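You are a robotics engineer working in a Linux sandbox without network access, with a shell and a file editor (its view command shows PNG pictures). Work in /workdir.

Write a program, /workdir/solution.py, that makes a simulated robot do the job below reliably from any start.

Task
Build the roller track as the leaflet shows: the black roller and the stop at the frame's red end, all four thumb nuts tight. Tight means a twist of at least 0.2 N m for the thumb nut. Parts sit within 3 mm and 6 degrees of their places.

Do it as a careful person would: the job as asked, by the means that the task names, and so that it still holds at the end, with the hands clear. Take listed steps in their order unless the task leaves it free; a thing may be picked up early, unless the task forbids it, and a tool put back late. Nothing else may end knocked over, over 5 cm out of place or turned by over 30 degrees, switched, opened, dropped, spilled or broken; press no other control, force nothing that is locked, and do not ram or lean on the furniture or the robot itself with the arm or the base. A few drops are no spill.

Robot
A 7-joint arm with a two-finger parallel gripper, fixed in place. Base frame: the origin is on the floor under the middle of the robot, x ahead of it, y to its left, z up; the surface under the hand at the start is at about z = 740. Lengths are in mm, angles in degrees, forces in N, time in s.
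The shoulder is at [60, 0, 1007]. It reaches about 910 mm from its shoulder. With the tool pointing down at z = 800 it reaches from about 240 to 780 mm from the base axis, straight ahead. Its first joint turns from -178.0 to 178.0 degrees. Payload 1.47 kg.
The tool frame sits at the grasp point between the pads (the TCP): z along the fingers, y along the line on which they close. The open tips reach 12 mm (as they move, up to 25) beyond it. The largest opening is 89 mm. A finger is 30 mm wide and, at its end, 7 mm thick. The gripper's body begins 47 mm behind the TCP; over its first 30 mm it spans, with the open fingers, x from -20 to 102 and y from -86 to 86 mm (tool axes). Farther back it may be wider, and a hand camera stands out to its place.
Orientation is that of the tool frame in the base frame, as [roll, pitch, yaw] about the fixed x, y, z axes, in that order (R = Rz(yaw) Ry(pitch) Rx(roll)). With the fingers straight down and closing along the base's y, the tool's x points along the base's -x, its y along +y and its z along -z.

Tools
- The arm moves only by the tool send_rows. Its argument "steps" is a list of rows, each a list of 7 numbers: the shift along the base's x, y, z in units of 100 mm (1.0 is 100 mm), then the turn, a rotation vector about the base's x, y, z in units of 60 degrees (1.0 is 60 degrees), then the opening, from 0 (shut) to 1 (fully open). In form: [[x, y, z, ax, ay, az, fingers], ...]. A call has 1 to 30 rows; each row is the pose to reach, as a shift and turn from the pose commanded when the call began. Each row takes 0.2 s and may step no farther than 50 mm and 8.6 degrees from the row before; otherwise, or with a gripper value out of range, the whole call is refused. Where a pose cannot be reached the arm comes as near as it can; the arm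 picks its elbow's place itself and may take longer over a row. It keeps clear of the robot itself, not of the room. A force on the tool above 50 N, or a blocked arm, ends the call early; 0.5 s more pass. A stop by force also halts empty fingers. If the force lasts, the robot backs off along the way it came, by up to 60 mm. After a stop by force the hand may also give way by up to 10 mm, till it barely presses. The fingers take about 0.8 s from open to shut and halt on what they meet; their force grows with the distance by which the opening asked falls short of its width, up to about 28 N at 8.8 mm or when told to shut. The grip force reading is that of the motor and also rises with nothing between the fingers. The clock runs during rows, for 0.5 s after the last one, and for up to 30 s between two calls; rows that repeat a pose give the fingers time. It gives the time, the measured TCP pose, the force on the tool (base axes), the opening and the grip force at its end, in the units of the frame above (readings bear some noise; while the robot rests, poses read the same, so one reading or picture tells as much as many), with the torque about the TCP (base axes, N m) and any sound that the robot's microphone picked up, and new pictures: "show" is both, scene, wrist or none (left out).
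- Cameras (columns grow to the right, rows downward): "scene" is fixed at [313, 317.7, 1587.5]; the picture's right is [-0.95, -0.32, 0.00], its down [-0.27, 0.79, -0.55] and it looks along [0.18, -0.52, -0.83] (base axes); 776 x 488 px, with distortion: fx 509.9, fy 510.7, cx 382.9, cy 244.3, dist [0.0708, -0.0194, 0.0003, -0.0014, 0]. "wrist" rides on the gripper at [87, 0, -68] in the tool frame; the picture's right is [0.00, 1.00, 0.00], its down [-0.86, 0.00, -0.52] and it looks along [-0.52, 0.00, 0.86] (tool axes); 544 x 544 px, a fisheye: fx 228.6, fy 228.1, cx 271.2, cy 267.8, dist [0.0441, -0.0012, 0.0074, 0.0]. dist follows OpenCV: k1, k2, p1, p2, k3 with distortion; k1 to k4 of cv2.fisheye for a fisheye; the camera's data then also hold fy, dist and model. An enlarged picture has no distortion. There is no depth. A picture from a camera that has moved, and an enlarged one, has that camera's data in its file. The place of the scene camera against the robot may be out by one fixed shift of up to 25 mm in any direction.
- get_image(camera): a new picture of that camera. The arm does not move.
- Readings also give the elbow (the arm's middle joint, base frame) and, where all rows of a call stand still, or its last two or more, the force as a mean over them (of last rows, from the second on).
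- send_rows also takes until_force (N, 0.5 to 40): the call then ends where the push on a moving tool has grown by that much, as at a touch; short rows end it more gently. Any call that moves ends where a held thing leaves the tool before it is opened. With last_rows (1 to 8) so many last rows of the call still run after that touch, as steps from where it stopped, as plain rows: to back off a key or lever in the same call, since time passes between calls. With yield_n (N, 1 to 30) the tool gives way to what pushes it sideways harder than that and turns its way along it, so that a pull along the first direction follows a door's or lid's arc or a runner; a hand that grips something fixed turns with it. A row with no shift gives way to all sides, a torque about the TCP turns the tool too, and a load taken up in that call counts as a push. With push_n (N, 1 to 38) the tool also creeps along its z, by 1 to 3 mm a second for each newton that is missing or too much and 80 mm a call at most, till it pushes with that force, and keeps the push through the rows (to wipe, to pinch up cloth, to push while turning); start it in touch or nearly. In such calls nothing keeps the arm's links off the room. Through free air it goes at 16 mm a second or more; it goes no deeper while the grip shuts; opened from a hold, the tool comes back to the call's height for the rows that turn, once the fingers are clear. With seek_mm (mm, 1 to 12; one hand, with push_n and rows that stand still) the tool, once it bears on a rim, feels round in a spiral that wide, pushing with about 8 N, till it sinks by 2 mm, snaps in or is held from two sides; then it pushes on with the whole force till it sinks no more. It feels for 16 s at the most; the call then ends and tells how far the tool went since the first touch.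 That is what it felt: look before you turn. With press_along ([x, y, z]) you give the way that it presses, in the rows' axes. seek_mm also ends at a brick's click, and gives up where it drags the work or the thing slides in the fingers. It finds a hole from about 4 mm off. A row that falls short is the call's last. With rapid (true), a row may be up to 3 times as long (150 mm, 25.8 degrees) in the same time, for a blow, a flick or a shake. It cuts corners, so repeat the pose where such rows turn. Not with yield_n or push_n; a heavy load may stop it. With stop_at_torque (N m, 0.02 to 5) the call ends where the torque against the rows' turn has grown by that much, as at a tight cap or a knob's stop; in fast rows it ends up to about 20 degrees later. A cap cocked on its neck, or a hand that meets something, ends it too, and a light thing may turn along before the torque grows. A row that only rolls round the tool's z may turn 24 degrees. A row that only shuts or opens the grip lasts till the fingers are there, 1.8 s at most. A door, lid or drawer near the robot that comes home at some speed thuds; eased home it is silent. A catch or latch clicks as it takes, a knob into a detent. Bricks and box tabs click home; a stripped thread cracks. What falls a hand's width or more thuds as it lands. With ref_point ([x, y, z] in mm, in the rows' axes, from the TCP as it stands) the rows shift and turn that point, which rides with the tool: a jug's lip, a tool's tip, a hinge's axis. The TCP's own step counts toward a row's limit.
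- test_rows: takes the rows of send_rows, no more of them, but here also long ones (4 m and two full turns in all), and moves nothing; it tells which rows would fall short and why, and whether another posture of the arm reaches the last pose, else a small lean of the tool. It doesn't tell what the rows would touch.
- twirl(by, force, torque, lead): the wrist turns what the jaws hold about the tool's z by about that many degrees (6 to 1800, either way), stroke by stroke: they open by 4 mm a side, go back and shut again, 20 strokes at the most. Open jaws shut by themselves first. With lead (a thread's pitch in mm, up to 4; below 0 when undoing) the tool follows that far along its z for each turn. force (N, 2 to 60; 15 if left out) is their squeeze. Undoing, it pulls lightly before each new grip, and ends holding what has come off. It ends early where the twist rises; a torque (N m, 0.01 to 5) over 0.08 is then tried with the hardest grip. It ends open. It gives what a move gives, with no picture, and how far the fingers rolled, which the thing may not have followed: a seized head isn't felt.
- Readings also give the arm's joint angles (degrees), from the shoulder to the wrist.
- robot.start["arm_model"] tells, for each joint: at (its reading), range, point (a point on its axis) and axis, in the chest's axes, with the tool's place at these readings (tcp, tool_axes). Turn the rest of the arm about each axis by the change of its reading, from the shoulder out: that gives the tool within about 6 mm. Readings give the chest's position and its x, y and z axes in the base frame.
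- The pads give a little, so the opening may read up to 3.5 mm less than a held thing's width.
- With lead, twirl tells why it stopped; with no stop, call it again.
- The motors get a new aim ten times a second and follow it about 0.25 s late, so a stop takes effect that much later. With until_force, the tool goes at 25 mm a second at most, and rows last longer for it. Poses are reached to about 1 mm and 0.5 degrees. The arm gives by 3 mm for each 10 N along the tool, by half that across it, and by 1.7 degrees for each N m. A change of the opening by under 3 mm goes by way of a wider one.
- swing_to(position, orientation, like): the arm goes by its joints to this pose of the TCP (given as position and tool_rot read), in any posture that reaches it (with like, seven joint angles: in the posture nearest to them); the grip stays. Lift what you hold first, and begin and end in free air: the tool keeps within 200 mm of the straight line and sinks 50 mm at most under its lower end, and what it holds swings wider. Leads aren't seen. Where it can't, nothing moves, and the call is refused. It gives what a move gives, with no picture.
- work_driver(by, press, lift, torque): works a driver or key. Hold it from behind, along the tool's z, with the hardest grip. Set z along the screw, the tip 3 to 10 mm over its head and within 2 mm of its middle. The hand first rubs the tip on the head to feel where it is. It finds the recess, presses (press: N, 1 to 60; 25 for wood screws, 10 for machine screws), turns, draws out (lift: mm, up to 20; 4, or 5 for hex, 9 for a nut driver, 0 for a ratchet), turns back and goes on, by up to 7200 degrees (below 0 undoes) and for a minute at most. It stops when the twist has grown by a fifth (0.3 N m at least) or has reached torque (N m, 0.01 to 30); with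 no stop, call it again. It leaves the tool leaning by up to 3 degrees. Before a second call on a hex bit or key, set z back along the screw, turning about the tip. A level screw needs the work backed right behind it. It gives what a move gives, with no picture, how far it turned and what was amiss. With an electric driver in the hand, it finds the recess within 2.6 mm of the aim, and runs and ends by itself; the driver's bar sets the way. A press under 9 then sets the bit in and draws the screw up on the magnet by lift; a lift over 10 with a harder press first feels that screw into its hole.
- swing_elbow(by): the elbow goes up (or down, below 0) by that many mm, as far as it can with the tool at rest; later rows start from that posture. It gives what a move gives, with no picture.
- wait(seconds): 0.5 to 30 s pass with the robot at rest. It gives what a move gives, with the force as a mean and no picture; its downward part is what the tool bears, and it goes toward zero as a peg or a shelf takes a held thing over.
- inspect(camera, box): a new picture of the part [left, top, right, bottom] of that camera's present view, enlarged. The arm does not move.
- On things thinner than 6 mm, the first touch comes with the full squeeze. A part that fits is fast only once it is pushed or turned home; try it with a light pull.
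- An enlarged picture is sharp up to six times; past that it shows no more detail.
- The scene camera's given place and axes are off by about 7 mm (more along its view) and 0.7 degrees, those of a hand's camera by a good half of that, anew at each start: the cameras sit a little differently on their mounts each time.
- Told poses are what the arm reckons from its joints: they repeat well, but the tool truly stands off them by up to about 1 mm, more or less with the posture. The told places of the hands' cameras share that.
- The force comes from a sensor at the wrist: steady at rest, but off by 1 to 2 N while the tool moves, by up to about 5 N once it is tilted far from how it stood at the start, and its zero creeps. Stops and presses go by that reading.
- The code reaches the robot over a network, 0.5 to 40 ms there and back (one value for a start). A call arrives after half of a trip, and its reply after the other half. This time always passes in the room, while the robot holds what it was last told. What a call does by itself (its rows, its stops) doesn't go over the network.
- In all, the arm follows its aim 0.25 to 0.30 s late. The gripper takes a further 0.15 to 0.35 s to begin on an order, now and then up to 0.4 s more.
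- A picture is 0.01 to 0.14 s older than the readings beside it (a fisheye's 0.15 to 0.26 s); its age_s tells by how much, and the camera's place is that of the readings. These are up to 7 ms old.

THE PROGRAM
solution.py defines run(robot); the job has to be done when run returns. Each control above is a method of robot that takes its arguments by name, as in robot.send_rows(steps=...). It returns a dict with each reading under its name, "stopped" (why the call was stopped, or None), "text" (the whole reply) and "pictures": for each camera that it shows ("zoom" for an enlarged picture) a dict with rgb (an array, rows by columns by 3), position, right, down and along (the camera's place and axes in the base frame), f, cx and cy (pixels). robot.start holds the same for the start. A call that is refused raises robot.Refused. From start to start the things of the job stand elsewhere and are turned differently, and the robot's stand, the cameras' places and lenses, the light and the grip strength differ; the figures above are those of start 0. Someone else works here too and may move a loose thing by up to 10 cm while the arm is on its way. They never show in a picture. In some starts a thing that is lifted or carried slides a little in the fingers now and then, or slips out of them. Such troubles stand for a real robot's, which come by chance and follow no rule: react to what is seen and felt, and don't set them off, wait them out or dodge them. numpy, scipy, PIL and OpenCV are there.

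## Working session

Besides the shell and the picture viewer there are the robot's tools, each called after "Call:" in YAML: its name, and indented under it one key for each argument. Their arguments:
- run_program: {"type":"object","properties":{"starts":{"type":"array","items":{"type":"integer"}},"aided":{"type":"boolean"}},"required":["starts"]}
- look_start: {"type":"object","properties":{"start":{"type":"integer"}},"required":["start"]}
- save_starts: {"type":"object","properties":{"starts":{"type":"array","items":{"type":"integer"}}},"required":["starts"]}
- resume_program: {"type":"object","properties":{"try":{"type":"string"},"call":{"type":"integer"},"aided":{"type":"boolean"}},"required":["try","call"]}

Start 0 reads:
time: 0.0
position: [459.7, -254.2, 1053.4]
tool_rot: [180.0, 0.0, -180.0]
contact_force: [0.0, 0.0, 0.0]
torque: [0.0, 0.0, 0.0]
width: 88.9
grip_force: 0.0
joint angles: [-31.3, -1.1, -1.1, 104.0, 0.0, 77.2, 147.5]
elbow: [99.1, -25.0, 1301.1]
chest position: [-0.0, -0.1, 1007.0]
chest axes: [[1.0, 0.0004, 0.0], [-0.0004, 1.0, 0.0], [0.0, 0.0, 1.0]]
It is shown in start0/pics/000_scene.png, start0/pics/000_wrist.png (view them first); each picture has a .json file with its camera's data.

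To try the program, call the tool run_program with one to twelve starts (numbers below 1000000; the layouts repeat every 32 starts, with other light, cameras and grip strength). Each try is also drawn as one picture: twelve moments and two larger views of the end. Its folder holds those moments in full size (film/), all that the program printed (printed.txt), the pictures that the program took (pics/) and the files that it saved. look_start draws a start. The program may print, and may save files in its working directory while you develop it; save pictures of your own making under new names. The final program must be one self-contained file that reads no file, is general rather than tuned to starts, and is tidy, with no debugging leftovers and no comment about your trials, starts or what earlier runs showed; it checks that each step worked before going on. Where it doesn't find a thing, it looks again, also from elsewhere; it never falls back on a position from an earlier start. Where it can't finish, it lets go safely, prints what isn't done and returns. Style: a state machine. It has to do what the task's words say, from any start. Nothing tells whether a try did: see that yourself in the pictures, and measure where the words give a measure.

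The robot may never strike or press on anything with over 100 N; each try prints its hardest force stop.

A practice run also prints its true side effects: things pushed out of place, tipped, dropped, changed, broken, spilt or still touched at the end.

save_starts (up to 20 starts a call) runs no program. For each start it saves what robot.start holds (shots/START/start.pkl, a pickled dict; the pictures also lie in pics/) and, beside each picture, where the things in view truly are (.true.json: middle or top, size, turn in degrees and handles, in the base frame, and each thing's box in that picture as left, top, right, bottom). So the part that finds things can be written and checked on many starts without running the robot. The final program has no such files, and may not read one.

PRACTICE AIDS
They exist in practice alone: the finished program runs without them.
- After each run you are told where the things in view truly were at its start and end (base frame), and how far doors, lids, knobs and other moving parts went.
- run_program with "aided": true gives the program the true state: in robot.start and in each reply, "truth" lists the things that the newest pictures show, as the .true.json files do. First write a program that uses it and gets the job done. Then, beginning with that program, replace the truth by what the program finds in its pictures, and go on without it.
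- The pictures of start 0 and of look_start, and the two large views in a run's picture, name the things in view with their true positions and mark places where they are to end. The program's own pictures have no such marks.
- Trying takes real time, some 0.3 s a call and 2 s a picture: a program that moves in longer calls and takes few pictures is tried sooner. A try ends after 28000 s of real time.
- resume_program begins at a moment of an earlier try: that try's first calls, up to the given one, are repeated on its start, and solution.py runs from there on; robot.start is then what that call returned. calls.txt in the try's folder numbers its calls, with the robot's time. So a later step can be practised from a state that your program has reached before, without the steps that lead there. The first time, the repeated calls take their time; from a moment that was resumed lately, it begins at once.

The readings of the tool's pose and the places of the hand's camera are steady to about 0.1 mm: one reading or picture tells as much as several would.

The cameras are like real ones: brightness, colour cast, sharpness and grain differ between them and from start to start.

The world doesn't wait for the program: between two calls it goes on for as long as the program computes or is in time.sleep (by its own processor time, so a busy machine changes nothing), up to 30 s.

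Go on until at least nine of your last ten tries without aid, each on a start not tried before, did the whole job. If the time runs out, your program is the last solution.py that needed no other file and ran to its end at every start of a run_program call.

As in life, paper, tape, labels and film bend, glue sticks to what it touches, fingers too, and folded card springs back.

```bash
cd /workdir; ls -laR . | head -50; cat start0/pics/*.json; nproc; free -g; python3 -V
```

```text
.:
total 16
drwxr-xr-x  4 agent agent 4096 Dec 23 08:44 .
drwxr-xr-x 22 root  root  4096 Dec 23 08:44 ..
drwxr-xr-x  2 agent agent 4096 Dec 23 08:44 pics
drwxr-xr-x  3 agent agent 4096 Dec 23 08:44 start0

./pics:
total 8
drwxr-xr-x 2 agent agent 4096 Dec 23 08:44 .
drwxr-xr-x 4 agent agent 4096 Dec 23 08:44 ..

./start0:
total 12
drwxr-xr-x 3 agent agent 4096 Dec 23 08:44 .
drwxr-xr-x 4 agent agent 4096 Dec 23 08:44 ..
drwxr-xr-x 2 agent agent 4096 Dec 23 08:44 pics

./start0/pics:
total 956
drwxr-xr-x 2 agent agent   4096 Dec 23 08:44 .
drwxr-xr-x 3 agent agent   4096 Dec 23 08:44 ..
-rw-r--r-- 1 agent agent    273 Jan  1  1970 000_scene.json
-rw-r--r-- 1 agent agent 526527 Jan  1  1970 000_scene.png
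-rw-r--r-- 1 agent agent    268 Jan  1  1970 000_wrist.json
-rw-r--r-- 1 agent agent 430618 Jan  1  1970 000_wrist.png
{"position": [313.0, 317.7, 1587.5], "right": [-0.947, -0.3213, 0.0], "down": [-0.2677, 0.789, -0.553], "along": [0.1777, -0.5237, -0.8332], "f": 509.9, "cx": 382.9, "cy": 244.3, "fy": 510.7, "dist": [0.0708, -0.0194, 0.0003, -0.0014, 0], "model": "radial", "age_s": 0.037}{"position": [372.9, -254.6, 1121.3], "right": [-0.0001, 1.0, 0.0005], "down": [0.8569, -0.0002, 0.5154], "along": [0.5154, 0.0005, -0.8569], "f": 228.6, "cx": 271.2, "cy": 267.8, "fy": 228.1, "dist": [0.0441, -0.0012, 0.0074, 0.0], "model": "fisheye", "age_s": 0.234}2
               total        used        free      shared  buff/cache   available
Mem:               3           0           3           0           0           3
Swap:              0           0           0
Python 3.13.15
```

View /workdir/start0/pics/000_scene.png

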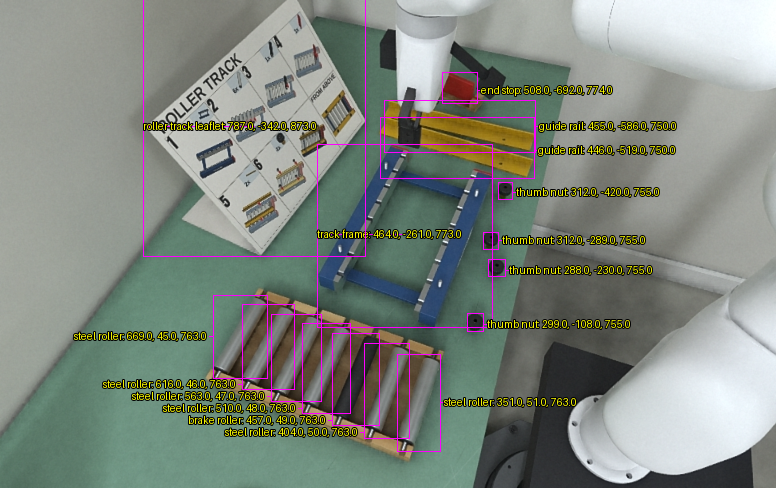

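View /workdir/start0/pics/000_wrist.png

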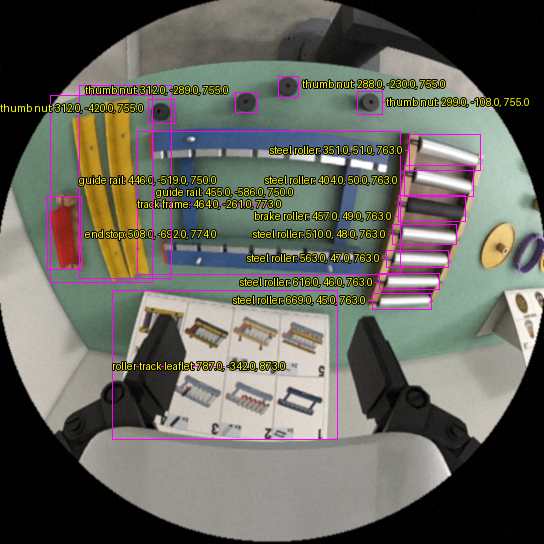

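Call:
save_starts:
  starts: [0,1,2,3,4,5,6,7,8,9,10,11,12,13,14,15]

```text
shots/0: start.pkl, pics/000_scene.true.json, pics/000_wrist.true.json
shots/1: start.pkl, pics/000_scene.true.json, pics/000_wrist.true.json
shots/2: start.pkl, pics/000_scene.true.json, pics/000_wrist.true.json
shots/3: start.pkl, pics/000_scene.true.json, pics/000_wrist.true.json
shots/4: start.pkl, pics/000_scene.true.json, pics/000_wrist.true.json
shots/5: start.pkl, pics/000_scene.true.json, pics/000_wrist.true.json
shots/6: start.pkl, pics/000_scene.true.json, pics/000_wrist.true.json
shots/7: start.pkl, pics/000_scene.true.json, pics/000_wrist.true.json
shots/8: start.pkl, pics/000_scene.true.json, pics/000_wrist.true.json
shots/9: start.pkl, pics/000_scene.true.json, pics/000_wrist.true.json
shots/10: start.pkl, pics/000_scene.true.json, pics/000_wrist.true.json
shots/11: start.pkl, pics/000_scene.true.json, pics/000_wrist.true.json
shots/12: start.pkl, pics/000_scene.true.json, pics/000_wrist.true.json
shots/13: start.pkl, pics/000_scene.true.json, pics/000_wrist.true.json
shots/14: start.pkl, pics/000_scene.true.json, pics/000_wrist.true.json
shots/15: start.pkl, pics/000_scene.true.json, pics/000_wrist.true.json
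```

Call:
look_start:
  start: 1

```text
time: 0.0
position: [400.5, -231.8, 1100.7]
tool_rot: [180.0, 0.0, 180.0]
contact_force: [0.0, 0.0, 0.0]
torque: [0.0, 0.0, 0.0]
width: 88.7
grip_force: 0.0
joint angles: [-41.6, -12.7, 6.3, 108.2, 1.4, 84.3, 144.4]
elbow: [53.8, 13.0, 1304.0]
chest position: [0.1, 0.0, 1006.9]
chest axes: [[1.0, 0.0004, 0.0], [-0.0004, 1.0, 0.0], [0.0, 0.0, 1.0]]
pictures: runs/002_start1/pics/000_scene.png, runs/002_start1/pics/000_wrist.png
```

```bash
cd /workdir; ls -R shots/0 runs; cat shots/0/pics/000_scene.true.json; echo; python3 -c "
import pickle
d=pickle.load(open('shots/0/start.pkl','rb'))
for k,v in d.items():
    if k=='pictures':
        for c,p in v.items(): print(c,{a:(b if a!='rgb' else b.shape) for a,b in p.items()})
    else: print(k,repr(v))
"; pip list 2>/dev/null
```

```text
runs:
002_start1

runs/002_start1:
pics

runs/002_start1/pics:
000_scene.json
000_scene.png
000_wrist.json
000_wrist.png

shots/0:
pics
start.pkl

shots/0/pics:
000_scene.json
000_scene.png
000_scene.true.json
000_wrist.json
000_wrist.png
000_wrist.true.json
{"time_s": 0.0, "things": [{"name": "track frame", "centre": [464.0, -261.0, 773.0], "size": [350.0, 222.0, 66.0], "yaw": -93.0, "tilt": 0, "foot_top_z": [740.0, 806.0], "box": [317, 144, 492, 327]}, {"name": "steel roller", "centre": [351.0, 51.0, 763.0], "size": [28.0, 159.0, 28.0], "yaw": -1.0, "tilt": 15, "foot_top_z": [746.0, 780.0], "box": [397, 354, 440, 451]}, {"name": "steel roller", "centre": [404.0, 50.0, 763.0], "size": [28.0, 159.0, 28.0], "yaw": -1.0, "tilt": 15, "foot_top_z": [746.0, 780.0], "box": [364, 343, 409, 438]}, {"name": "steel roller", "centre": [510.0, 48.0, 763.0], "size": [28.0, 159.0, 28.0], "yaw": -1.0, "tilt": 15, "foot_top_z": [746.0, 780.0], "box": [302, 323, 350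, 413]}, {"name": "steel roller", "centre": [563.0, 47.0, 763.0], "size": [28.0, 159.0, 28.0], "yaw": -1.0, "tilt": 15, "foot_top_z": [746.0, 780.0], "box": [271, 314, 321, 401]}, {"name": "steel roller", "centre": [616.0, 46.0, 763.0], "size": [28.0, 159.0, 28.0], "yaw": -1.0, "tilt": 15, "foot_top_z": [746.0, 780.0], "box": [242, 304, 294, 389]}, {"name": "steel roller", "centre": [669.0, 45.0, 763.0], "size": [28.0, 159.0, 28.0], "yaw": -1.0, "tilt": 15, "foot_top_z": [746.0, 780.0], "box": [213, 295, 267, 378]}, {"name": "brake roller", "centre": [457.0, 49.0, 763.0], "size": [28.0, 159.0, 28.0], "yaw": -1.0, "tilt": 15, "foot_top_z": [746.0, 780.0], "box": [332, 333, 379, 425]}, {"name": "end stop", "centre": [508.0, -692.0, 774.0], "size": [12.0, 159.0, 54.0], "yaw": -105.0, "tilt": 0, "foot_top_z": [747.0, 801.0], "box": [442, 72, 477, 103]}, {"name": "guide rail", "centre": [446.0, -519.0, 750.0], "size": [344.0, 38.0, 20.0], "yaw": -4.0, "tilt": 0, "foot_top_z": [740.0, 760.0], "box": [380, 117, 534, 178]}, {"name": "guide rail", "centre": [455.0, -586.0, 750.0], "size": [344.0, 38.0, 20.0], "yaw": 0.0, "tilt": 0, "foot_top_z": [740.0, 760.0], "box": [384, 100, 535, 152]}, {"name": "thumb nut", "centre": [299.0, -108.0, 755.0], "size": [27.0, 27.0, 30.0], "yaw": 50.0, "tilt": 0, "foot_top_z": [740.0, 770.0], "box": [467, 313, 483, 331]}, {"name": "thumb nut", "centre": [312.0, -289.0, 755.0], "size": [27.0, 27.0, 30.0], "yaw": -1.0, "tilt": 0, "foot_top_z": [740.0, 770.0], "box": [483, 232, 498, 249]}, {"name": "thumb nut", "centre": [288.0, -230.0, 755.0], "size": [27.0, 27.0, 30.0], "yaw": 151.0, "tilt": 0, "foot_top_z": [740.0, 770.0], "box": [488, 259, 505, 276]}, {"name": "thumb nut", "centre": [312.0, -420.0, 755.0], "size": [27.0, 27.0, 30.0], "yaw": -88.0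, "tilt": 0, "foot_top_z": [740.0, 770.0], "box": [498, 182, 512, 199]}, {"name": "roller track leaflet", "centre": [787.0, -342.0, 873.0], "size": [420.0, 193.0, 265.0], "yaw": -98.0, "tilt": 0, "foot_top_z": [740.0, 1005.0], "box": [143, -4, 365, 256]}]}
stopped None
text 'time: 0.0\nposition: [459.7, -254.2, 1053.4]\ntool_rot: [180.0, 0.0, -180.0]\ncontact_force: [0.0, 0.0, 0.0]\ntorque: [0.0, 0.0, 0.0]\nwidth: 88.9\ngrip_force: 0.0\njoint angles: [-31.3, -1.1, -1.1, 104.0, 0.0, 77.2, 147.5]\nelbow: [99.1, -25.0, 1301.1]\nchest position: [-0.0, -0.1, 1007.0]\nchest axes: [[1.0, 0.0004, 0.0], [-0.0004, 1.0, 0.0], [0.0, 0.0, 1.0]]'
time 0.0
position [459.7, -254.2, 1053.4]
tool_rot [180.0, 0.0, -180.0]
contact_force [0.0, 0.0, 0.0]
torque [0.0, 0.0, 0.0]
width 88.9
grip_force 0.0
joint angles [-31.3, -1.1, -1.1, 104.0, 0.0, 77.2, 147.5]
elbow [99.1, -25.0, 1301.1]
chest position [-0.0, -0.1, 1007.0]
chest axes [[1.0, 0.0004, 0.0], [-0.0004, 1.0, 0.0], [0.0, 0.0, 1.0]]
scene {'position': array([ 313. ,  317.7, 1587.5]), 'right': array([-0.947 , -0.3213,  0.    ]), 'down': array([-0.2677,  0.789 , -0.553 ]), 'along': array([ 0.1777, -0.5237, -0.8332]), 'f': 509.9, 'cx': 382.9, 'cy': 244.3, 'fy': 510.7, 'dist': array([ 0.0708, -0.0194,  0.0003, -0.0014,  0.    ]), 'model': 'radial', 'age_s': 0.037, 'rgb': (488, 776, 3)}
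wrist {'position': array([ 372.9, -254.6, 1121.3]), 'right': array([-1.e-04,  1.e+00,  5.e-04]), 'down': array([ 8.569e-01, -2.000e-04,  5.154e-01]), 'along': array([ 5.154e-01,  5.000e-04, -8.569e-01]), 'f': 228.6, 'cx': 271.2, 'cy': 267.8, 'fy': 228.1, 'dist': array([ 0.0441, -0.0012,  0.0074,  0.    ]), 'model': 'fisheye', 'age_s': 0.234, 'rgb': (544, 544, 3)}
arm_model {'at': [-31.34, -1.12, -1.14, 104.0, -0.01, 77.16, 147.55], 'range': [[-175.0, 175.0], [-116.0, 118.0], [-175.0, 175.0], [-3.0, 181.0], [-175.0, 175.0], [-95.0, 178.0], [-175.0, 175.0]], 'point': [[60.0, 0.0, 0.0], [60.0, 0.0, 0.0], [55.1, 3.0, 292.9], [99.4, -25.2, 294.0], [395.6, -213.7, 293.2], [395.6, -213.7, 293.2], [459.7, -254.5, 196.2]], 'axis': [[0.0, 0.0, 1.0], [0.5201, 0.8541, 0.0], [-0.0167, 0.0102, 0.9998], [0.5369, 0.8436, 0.0004], [0.8225, -0.5233, -0.2228], [0.5369, 0.8437, 0.0003], [-0.0003, 0.0005, -1.0]], 'slides': [False, False, False, False, False, False, False], 'tcp': [459.7, -254.4, 46.4], 'tool_axes': [[-1.0, 0.0003, 0.0003], [0.0003, 1.0, 0.0005], [-0.0003, 0.0005, -1.0]]}
```

View /workdir/runs/002_start1/pics/000_scene.png

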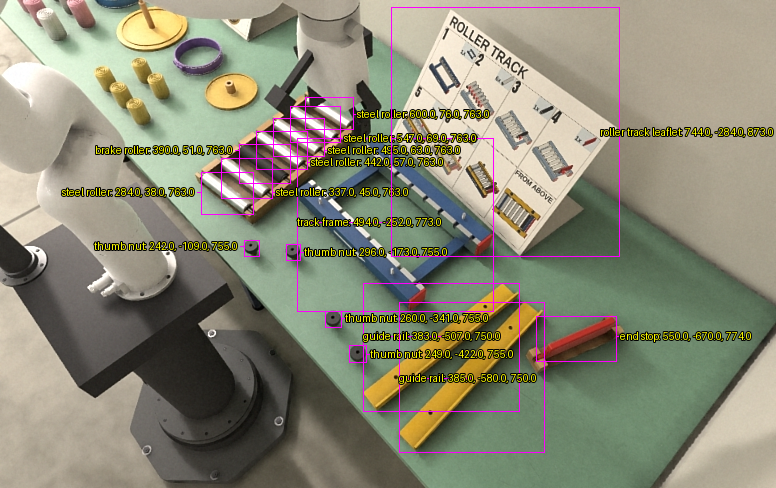

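Call:
save_starts:
  starts: [16,17,18,19,20,21,22,23,24,25,26,27,28,29,30,31]

```text
shots/16: start.pkl, pics/000_scene.true.json, pics/000_wrist.true.json
shots/17: start.pkl, pics/000_scene.true.json, pics/000_wrist.true.json
shots/18: start.pkl, pics/000_scene.true.json, pics/000_wrist.true.json
shots/19: start.pkl, pics/000_scene.true.json, pics/000_wrist.true.json
shots/20: start.pkl, pics/000_scene.true.json, pics/000_wrist.true.json
shots/21: start.pkl, pics/000_scene.true.json, pics/000_wrist.true.json
shots/22: start.pkl, pics/000_scene.true.json, pics/000_wrist.true.json
shots/23: start.pkl, pics/000_scene.true.json, pics/000_wrist.true.json
shots/24: start.pkl, pics/000_scene.true.json, pics/000_wrist.true.json
shots/25: start.pkl, pics/000_scene.true.json, pics/000_wrist.true.json
shots/26: start.pkl, pics/000_scene.true.json, pics/000_wrist.true.json
shots/27: start.pkl, pics/000_scene.true.json, pics/000_wrist.true.json
shots/28: start.pkl, pics/000_scene.true.json, pics/000_wrist.true.json
shots/29: start.pkl, pics/000_scene.true.json, pics/000_wrist.true.json
shots/30: start.pkl, pics/000_scene.true.json, pics/000_wrist.true.json
shots/31: start.pkl, pics/000_scene.true.json, pics/000_wrist.true.json
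```

```bash
cd /workdir; python3 -c "
import json,pickle
for s in range(32):
    T={}
    for c in ['scene','wrist']:
        t=json.load(open(f'shots/{s}/pics/000_{c}.true.json'))['things']
        for x in t: T[(x['name'],tuple(x['centre']))]=x
    d=pickle.load(open(f'shots/{s}/start.pkl','rb'))
    print('==',s,d['position'],d['tool_rot'],d['pictures']['scene']['position'],d['pictures']['scene']['rgb'].shape, d['pictures']['wrist']['rgb'].shape, d['pictures']['wrist']['f'],d['pictures']['wrist']['model'])
    names=sorted(set(k[0] for k in T))
    for n in names:
        xs=[x for k,x in T.items() if k[0]==n]
        print('  ',n,xs[0]['size'],' '.join(str([int(a) for a in x['centre']])+str(int(x['yaw'])) for x in xs).replace(', ',','))
" | head -150
```

```text
== 0 [459.7, -254.2, 1053.4] [180.0, 0.0, -180.0] [ 313.   317.7 1587.5] (488, 776, 3) (544, 544, 3) 228.6 fisheye
   brake roller [28.0, 159.0, 28.0] [457,49,763]-1
   end stop [12.0, 159.0, 54.0] [508,-692,774]-105
   guide rail [344.0, 38.0, 20.0] [446,-519,750]-4 [455,-586,750]0
   roller track leaflet [420.0, 193.0, 265.0] [787,-342,873]-98
   steel roller [28.0, 159.0, 28.0] [351,51,763]-1 [404,50,763]-1 [510,48,763]-1 [563,47,763]-1 [616,46,763]-1 [669,45,763]-1
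   thumb nut [27.0, 27.0, 30.0] [299,-108,755]50 [312,-289,755]-1 [288,-230,755]151 [312,-420,755]-88
   track frame [350.0, 222.0, 66.0] [464,-261,773]-93
== 1 [400.5, -231.8, 1100.7] [180.0, 0.0, 180.0] [  43.  -709.6 1667. ] (488, 776, 3) (544, 544, 3) 228.6 fisheye
   brake roller [28.0, 159.0, 28.0] [390,51,763]7
   end stop [12.0, 159.0, 54.0] [550,-670,774]-109
   guide rail [344.0, 38.0, 20.0] [383,-507,750]-4 [385,-580,750]2
   roller track leaflet [420.0, 193.0, 265.0] [744,-284,873]-95
   steel roller [28.0, 159.0, 28.0] [284,38,763]7 [337,45,763]7 [442,57,763]7 [495,63,763]7 [547,69,763]7 [600,76,763]7
   thumb nut [27.0, 27.0, 30.0] [296,-173,755]20 [242,-109,755]-50 [260,-341,755]112 [249,-422,755]-59
   track frame [350.0, 222.0, 66.0] [494,-252,773]-92
== 2 [396.5, -30.6, 1055.1] [180.0, 0.0, -180.0] [  82.8 -696.8 1597.6] (488, 776, 3) (544, 544, 3) 228.6 fisheye
   brake roller [28.0, 159.0, 28.0] [415,111,763]3
   end stop [12.0, 159.0, 54.0] [556,-633,774]-79
   guide rail [344.0, 38.0, 20.0] [497,-470,750]3 [455,-536,750]0
   roller rack [344.0, 174.0, 30.0] [468,114,755]3
   steel roller [28.0, 159.0, 28.0] [310,105,763]3 [362,108,763]3 [468,114,763]3 [521,117,763]3 [574,120,763]3 [627,123,763]3
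   thumb nut [27.0, 27.0, 30.0] [306,-184,755]-146 [311,-366,755]-48 [293,-294,755]-165 [281,-433,755]-87
   track frame [350.0, 222.0, 66.0] [498,-229,773]-100
== 3 [19.6, 480.1, 1007.7] [180.0, 0.2, 179.9] [ 793.4   70.4 1617.8] (488, 776, 3) (544, 544, 3) 228.6 fisheye
   brake roller [28.0, 159.0, 28.0] [28,431,763]87
   end stop [12.0, 159.0, 54.0] [761,528,774]7
   guide rail [344.0, 38.0, 20.0] [605,428,750]88 [687,487,750]90
   roller rack [344.0, 174.0, 30.0] [31,483,755]87
   steel roller [28.0, 159.0, 28.0] [23,325,763]87 [26,378,763]87 [31,484,763]87 [34,537,763]87 [36,590,763]87 [39,643,763]87
   thumb nut [27.0, 27.0, 30.0] [314,306,755]-173 [405,329,755]-36 [506,354,755]-174 [458,338,755]-91
   track frame [350.0, 222.0, 66.0] [384,507,773]-179
== 4 [177.0, -373.8, 1101.0] [180.0, 0.0, 180.0] [ -21.6  350.5 1873.9] (488, 776, 3) (544, 544, 3) 228.6 fisheye
   brake roller [28.0, 159.0, 28.0] [469,10,763]-5
   end stop [12.0, 159.0, 54.0] [482,-729,774]-62
   guide rail [344.0, 38.0, 20.0] [456,-565,750]3 [455,-635,750]1
   steel roller [28.0, 159.0, 28.0] [363,20,763]-5 [416,15,763]-5 [521,5,763]-5 [574,0,763]-5 [627,-5,763]-5 [680,-10,763]-5
   thumb nut [27.0, 27.0, 30.0] [352,-200,755]146 [312,-280,755]-20 [382,-336,755]102 [366,-454,755]63
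   track frame [350.0, 222.0, 66.0] [542,-302,773]-91
== 5 [196.9, -344.3, 1035.1] [180.0, 0.0, -179.9] [ 271.   401.6 1558.9] (488, 776, 3) (544, 544, 3) 228.6 fisheye
   brake roller [28.0, 159.0, 28.0] [426,130,763]-2
   end stop [12.0, 159.0, 54.0] [468,-596,774]-96
   guide rail [344.0, 38.0, 20.0] [480,-464,750]1 [433,-527,750]1
   steel roller [28.0, 159.0, 28.0] [320,134,763]-2 [373,132,763]-2 [479,128,763]-2 [532,126,763]-2 [585,123,763]-2 [638,121,763]-2
   thumb nut [27.0, 27.0, 30.0] [291,-148,755]-110 [303,-225,755]-89 [317,-293,755]77 [353,-385,755]-78
   track frame [350.0, 222.0, 66.0] [502,-228,773]-90
== 6 [395.9, 21.2, 1063.2] [180.0, 0.0, 179.9] [ 729.  -256.  1659.4] (488, 776, 3) (544, 544, 3) 228.6 fisheye
   brake roller [28.0, 159.0, 28.0] [320,453,763]45
   end stop [12.0, 159.0, 54.0] [920,65,774]-58
   guide rail [344.0, 38.0, 20.0] [731,67,750]-134 [785,31,750]45
   steel roller [28.0, 159.0, 28.0] [245,378,763]45 [282,416,763]45 [357,491,763]45 [394,529,763]45 [432,566,763]45 [469,604,763]45
   thumb nut [27.0, 27.0, 30.0] [431,211,755]-7 [421,134,755]150 [542,61,755]51 [476,80,755]-83
   track frame [350.0, 222.0, 66.0] [593,279,773]-42
== 7 [268.4, -392.6, 1071.9] [-180.0, 0.0, -180.0] [  83.4  817.9 1660.9] (488, 776, 3) (544, 544, 3) 228.6 fisheye
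   brake roller [28.0, 159.0, 28.0] [404,177,763]-14
   end stop [12.0, 159.0, 54.0] [490,-591,774]-86
   guide rail [344.0, 38.0, 20.0] [434,-429,750]0 [477,-488,750]-1
   steel roller [28.0, 159.0, 28.0] [301,202,763]-14 [352,189,763]-14 [455,165,763]-14 [507,152,763]-14 [558,140,763]-14 [610,127,763]-14
   stop holder [36.0, 174.0, 27.0] [490,-591,753]-86
   thumb nut [27.0, 27.0, 30.0] [292,-49,755]43 [289,-115,755]87 [317,-166,755]-31 [329,-232,755]-20
   track frame [350.0, 222.0, 66.0] [513,-172,773]78
== 8 [429.5, -317.5, 1041.6] [-180.0, 0.1, -179.9] [ 112.   354.5 1451.8] (488, 776, 3) (544, 544, 3) 228.6 fisheye
   brake roller [28.0, 159.0, 28.0] [499,51,763]-4
   end stop [12.0, 159.0, 54.0] [526,-673,774]-98
   guide rail [344.0, 38.0, 20.0] [455,-501,750]2 [440,-574,750]-3
   roller track leaflet [420.0, 193.0, 265.0] [773,-337,873]-81
   steel roller [28.0, 159.0, 28.0] [393,58,763]-4 [446,54,763]-4 [552,47,763]-4 [605,43,763]-4 [658,39,763]-4 [711,35,763]-4
   thumb nut [27.0, 27.0, 30.0] [276,-148,755]-26 [311,-232,755]-168 [273,-383,755]162 [334,-350,755]-157
   track frame [350.0, 222.0, 66.0] [493,-280,773]-87
== 9 [269.8, 331.2, 1079.1] [180.0, 0.0, 180.0] [ 451.4  -13.2 1808.8] (488, 776, 3) (544, 544, 3) 228.6 fisheye
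   brake roller [28.0, 159.0, 28.0] [312,473,763]50
   end stop [12.0, 159.0, 54.0] [892,1,774]-53
   guide rail [344.0, 38.0, 20.0] [710,49,750]43 [772,13,750]45
   roller rack [344.0, 174.0, 30.0] [345,513,755]50
   steel roller [28.0, 159.0, 28.0] [244,391,763]50 [278,432,763]50 [346,514,763]50 [380,555,763]50 [413,596,763]50 [447,637,763]50
   thumb nut [27.0, 27.0, 30.0] [321,223,755]-5 [558,59,755]150 [444,93,755]159 [529,1,755]-34
   track frame [350.0, 222.0, 66.0] [573,263,773]-46
== 10 [424.9, -323.2, 1059.9] [180.0, 0.0, -179.9] [  -4.  -843.7 1590.3] (488, 776, 3) (544, 544, 3) 228.6 fisheye
   brake roller [28.0, 159.0, 28.0] [373,-65,763]-2
   end stop [12.0, 159.0, 54.0] [386,-782,774]-65
   guide rail [344.0, 38.0, 20.0] [426,-621,750]-3 [405,-686,750]0
   roller rack [344.0, 174.0, 30.0] [425,-66,755]-2
   steel roller [28.0, 159.0, 28.0] [267,-61,763]-2 [320,-63,763]-2 [426,-67,763]-2 [479,-68,763]-2 [532,-70,763]-2 [585,-72,763]-2
   thumb nut [27.0, 27.0, 30.0] [270,-333,755]-81 [270,-238,755]-29 [250,-400,755]-161 [234,-482,755]-32
   track frame [350.0, 222.0, 66.0] [429,-363,773]94
== 11 [159.1, 329.6, 1017.9] [-180.0, 0.1, 180.0] [-314.5  328.1 1510.5] (488, 776, 3) (544, 544, 3) 228.6 fisheye
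   brake roller [28.0, 159.0, 28.0] [36,419,763]84
   end stop [12.0, 159.0, 54.0] [694,500,774]0
   guide rail [344.0, 38.0, 20.0] [754,449,750]91 [615,464,750]88
   roller rack [344.0, 174.0, 30.0] [41,471,755]84
   steel roller [28.0, 159.0, 28.0] [25,314,763]84 [30,366,763]84 [41,472,763]84 [47,525,763]84 [53,577,763]84 [58,630,763]84
   thumb nut [27.0, 27.0, 30.0] [178,310,755]-19 [341,350,755]-70 [216,379,755]-108 [390,278,755]-45
   track frame [350.0, 222.0, 66.0] [342,546,773]-1
== 12 [266.1, -325.3, 1027.5] [-179.9, 0.0, -179.9] [  34.3  383.7 1562. ] (488, 776, 3) (544, 544, 3) 228.6 fisheye
   brake roller [28.0, 159.0, 28.0] [429,179,763]-6
   end stop [12.0, 159.0, 54.0] [637,-563,774]-85
   guide rail [344.0, 38.0, 20.0] [458,-421,750]-2 [452,-492,750]0
   steel roller [28.0, 159.0, 28.0] [324,191,763]-6 [377,185,763]-6 [482,173,763]-6 [535,168,763]-6 [587,162,763]-6 [640,156,763]-6
   thumb nut [27.0, 27.0, 30.0] [307,-64,755]-60 [306,-121,755]68 [343,-225,755]123 [258,-346,755]98
   track frame [350.0, 222.0, 66.0] [499,-185,773]-89
== 13 [413.3, 207.9, 1071.5] [-179.9, 0.0, 180.0] [-903.7 -198.9 1789.7] (488, 776, 3) (544, 544, 3) 228.6 fisheye
   brake roller [28.0, 159.0, 28.0] [14,377,763]91
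   end stop [12.0, 159.0, 54.0] [724,498,774]14
   guide rail [344.0, 38.0, 20.0] [568,477,750]94 [636,456,750]90
   steel roller [28.0, 159.0, 28.0] [16,271,763]91 [15,324,763]91 [13,430,763]91 [12,483,763]91 [11,536,763]91 [10,589,763]91
   thumb nut [27.0, 27.0, 30.0] [147,315,755]-40 [290,346,755]106 [425,349,755]-38 [381,291,755]122
   track frame [350.0, 222.0, 66.0] [332,508,773]2
== 14 [430.9, -167.9, 1042.5] [179.9, 0.0, 180.0] [ 151.2  381.  1452. ] (488, 776, 3) (544, 544, 3) 228.6 fisheye
   brake roller [28.0, 159.0, 28.0] [428,52,763]-4
   end stop [12.0, 159.0, 54.0] [546,-689,774]-105
   guide rail [344.0, 38.0, 20.0] [470,-513,750]-1 [433,-589,750]1
   roller rack [344.0, 174.0, 30.0] [480,49,755]-4
   steel roller [28.0, 159.0, 28.0] [322,59,763]-4 [375,56,763]-4 [481,49,763]-4 [534,45,763]-4 [587,41,763]-4 [640,38,763]-4
   thumb nut [27.0, 27.0, 30.0] [306,-153,755]100 [312,-254,755]169 [260,-263,755]-90 [295,-439,755]39
   track frame [350.0, 222.0, 66.0] [473,-267,773]-93
== 15 [403.2, 168.4, 1041.0] [180.0, 0.0, -180.0] [ 665.3 -320.  1644. ] (488, 776, 3) (544, 544, 3) 228.6 fisheye
   brake roller [28.0, 159.0, 28.0] [263,386,763]42
   end stop [12.0, 159.0, 54.0] [753,-128,774]-54
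   guide rail [344.0, 38.0, 20.0] [741,71,750]45 [736,-22,750]45
   roller rack [344.0, 174.0, 30.0] [301,421,755]42
   steel roller [28.0, 159.0, 28.0] [184,316,763]42 [223,351,763]42 [302,422,763]42 [341,457,763]42 [381,492,763]42 [420,528,763]42
   thumb nut [27.0, 27.0, 30.0] [347,133,755]173 [403,173,755]-97 [433,54,755]146 [582,26,755]-16
   track frame [350.0, 222.0, 66.0] [572,255,773]-43
== 16 [362.7, 43.5, 1108.6] [-180.0, 0.1, 179.9] [ 191.  -668.2 1647.7] (488, 776, 3) (544, 544, 3) 228.6 fisheye
   brake roller [28.0, 159.0, 28.0] [431,111,763]12
   end stop [12.0, 159.0, 54.0] [480,-612,774]-78
   guide rail [344.0, 38.0, 20.0] [483,-446,750]3 [477,-526,750]1
   roller rack [344.0, 174.0, 30.0] [482,122,755]12
   steel roller [28.0, 159.0, 28.0] [328,88,763]12 [380,99,763]12 [483,122,763]12 [535,134,763]12 [587,145,763]12 [638,156,763]12
   thumb nut [27.0, 27.0, 30.0] [329,-72,755]-38 [318,-136,755]80 [364,-249,755]-98 [320,-367,755]65
   track frame [350.0, 222.0, 66.0] [528,-210,773]-97
== 17 [380.3, 92.9, 1079.1] [180.0, 0.0, 180.0] [-417.4  458.2 1712.3] (488, 776, 3) (544, 544, 3) 228.6 fisheye
   brake roller [28.0, 159.0, 28.0] [271,446,763]42
   end stop [12.0, 159.0, 54.0] [873,5,774]-71
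   guide rail [344.0, 38.0, 20.0] [705,56,750]44 [780,42,750]45
   steel roller [28.0, 159.0, 28.0] [192,376,763]42 [231,411,763]42 [311,481,763]42 [350,516,763]42 [390,551,763]42 [430,586,763]42
   thumb nut [27.0, 27.0, 30.0] [290,234,755]-49 [358,277,755]26 [462,178,755]144 [514,130,755]-108
   track frame [350.0, 222.0, 66.0] [592,279,773]-42
== 18 [400.2, 126.3, 1077.8] [180.0, 0.0, -180.0] [-533.3  972.7 1921.1] (488, 776, 3) (544, 544, 3) 228.6 fisheye
   brake roller [28.0, 159.0, 28.0] [446,378,763]-8
   end stop [12.0, 159.0, 54.0] [668,-336,774]-73
   guide rail [344.0, 38.0, 20.0] [640,-441,750]7 [494,-244,750]-4
   roller rack [344.0, 174.0, 30.0] [498,371,755]-8
   steel roller [28.0, 159.0, 28.0] [342,393,763]-8 [394,386,763]-8 [499,371,763]-8 [551,363,763]-8 [604,356,763]-8 [656,348,763]-8
   thumb nut [27.0, 27.0, 30.0] [404,135,755]-73 [389,51,755]-47 [337,25,755]-172 [384,-118,755]-27
   track frame [350.0, 222.0, 66.0] [578,28,773]-84
== 19 [423.1, -35.8, 1062.0] [-180.0, 0.0, -180.0] [ -22.8  387.  1492. ] (488, 776, 3) (544, 544, 3) 228.6 fisheye
   brake roller [28.0, 159.0, 28.0] [335,289,763]43
   end stop [12.0, 159.0, 54.0] [897,-123,774]-35
   guide rail [344.0, 38.0, 20.0] [752,-65,750]45 [807,-93,750]45Exception ignored on flushing sys.stdout:
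BrokenPipeError: [Errno 32] Broken pipe
```

```bash
cd /workdir; mkdir -p v; python3 -c "
from PIL import Image
import pickle,numpy as np
for k in range(2):
    M=Image.new('RGB',(4*485,4*305))
    for i in range(16):
        d=pickle.load(open(f'shots/{k*16+i}/start.pkl','rb'))
        M.paste(Image.fromarray(d['pictures']['scene']['rgb']).resize((485,305),Image.LANCZOS),((i%4)*485,(i//4)*305))
    M.save(f'v/m{k}.png')
"
```

```text
(no output)
```

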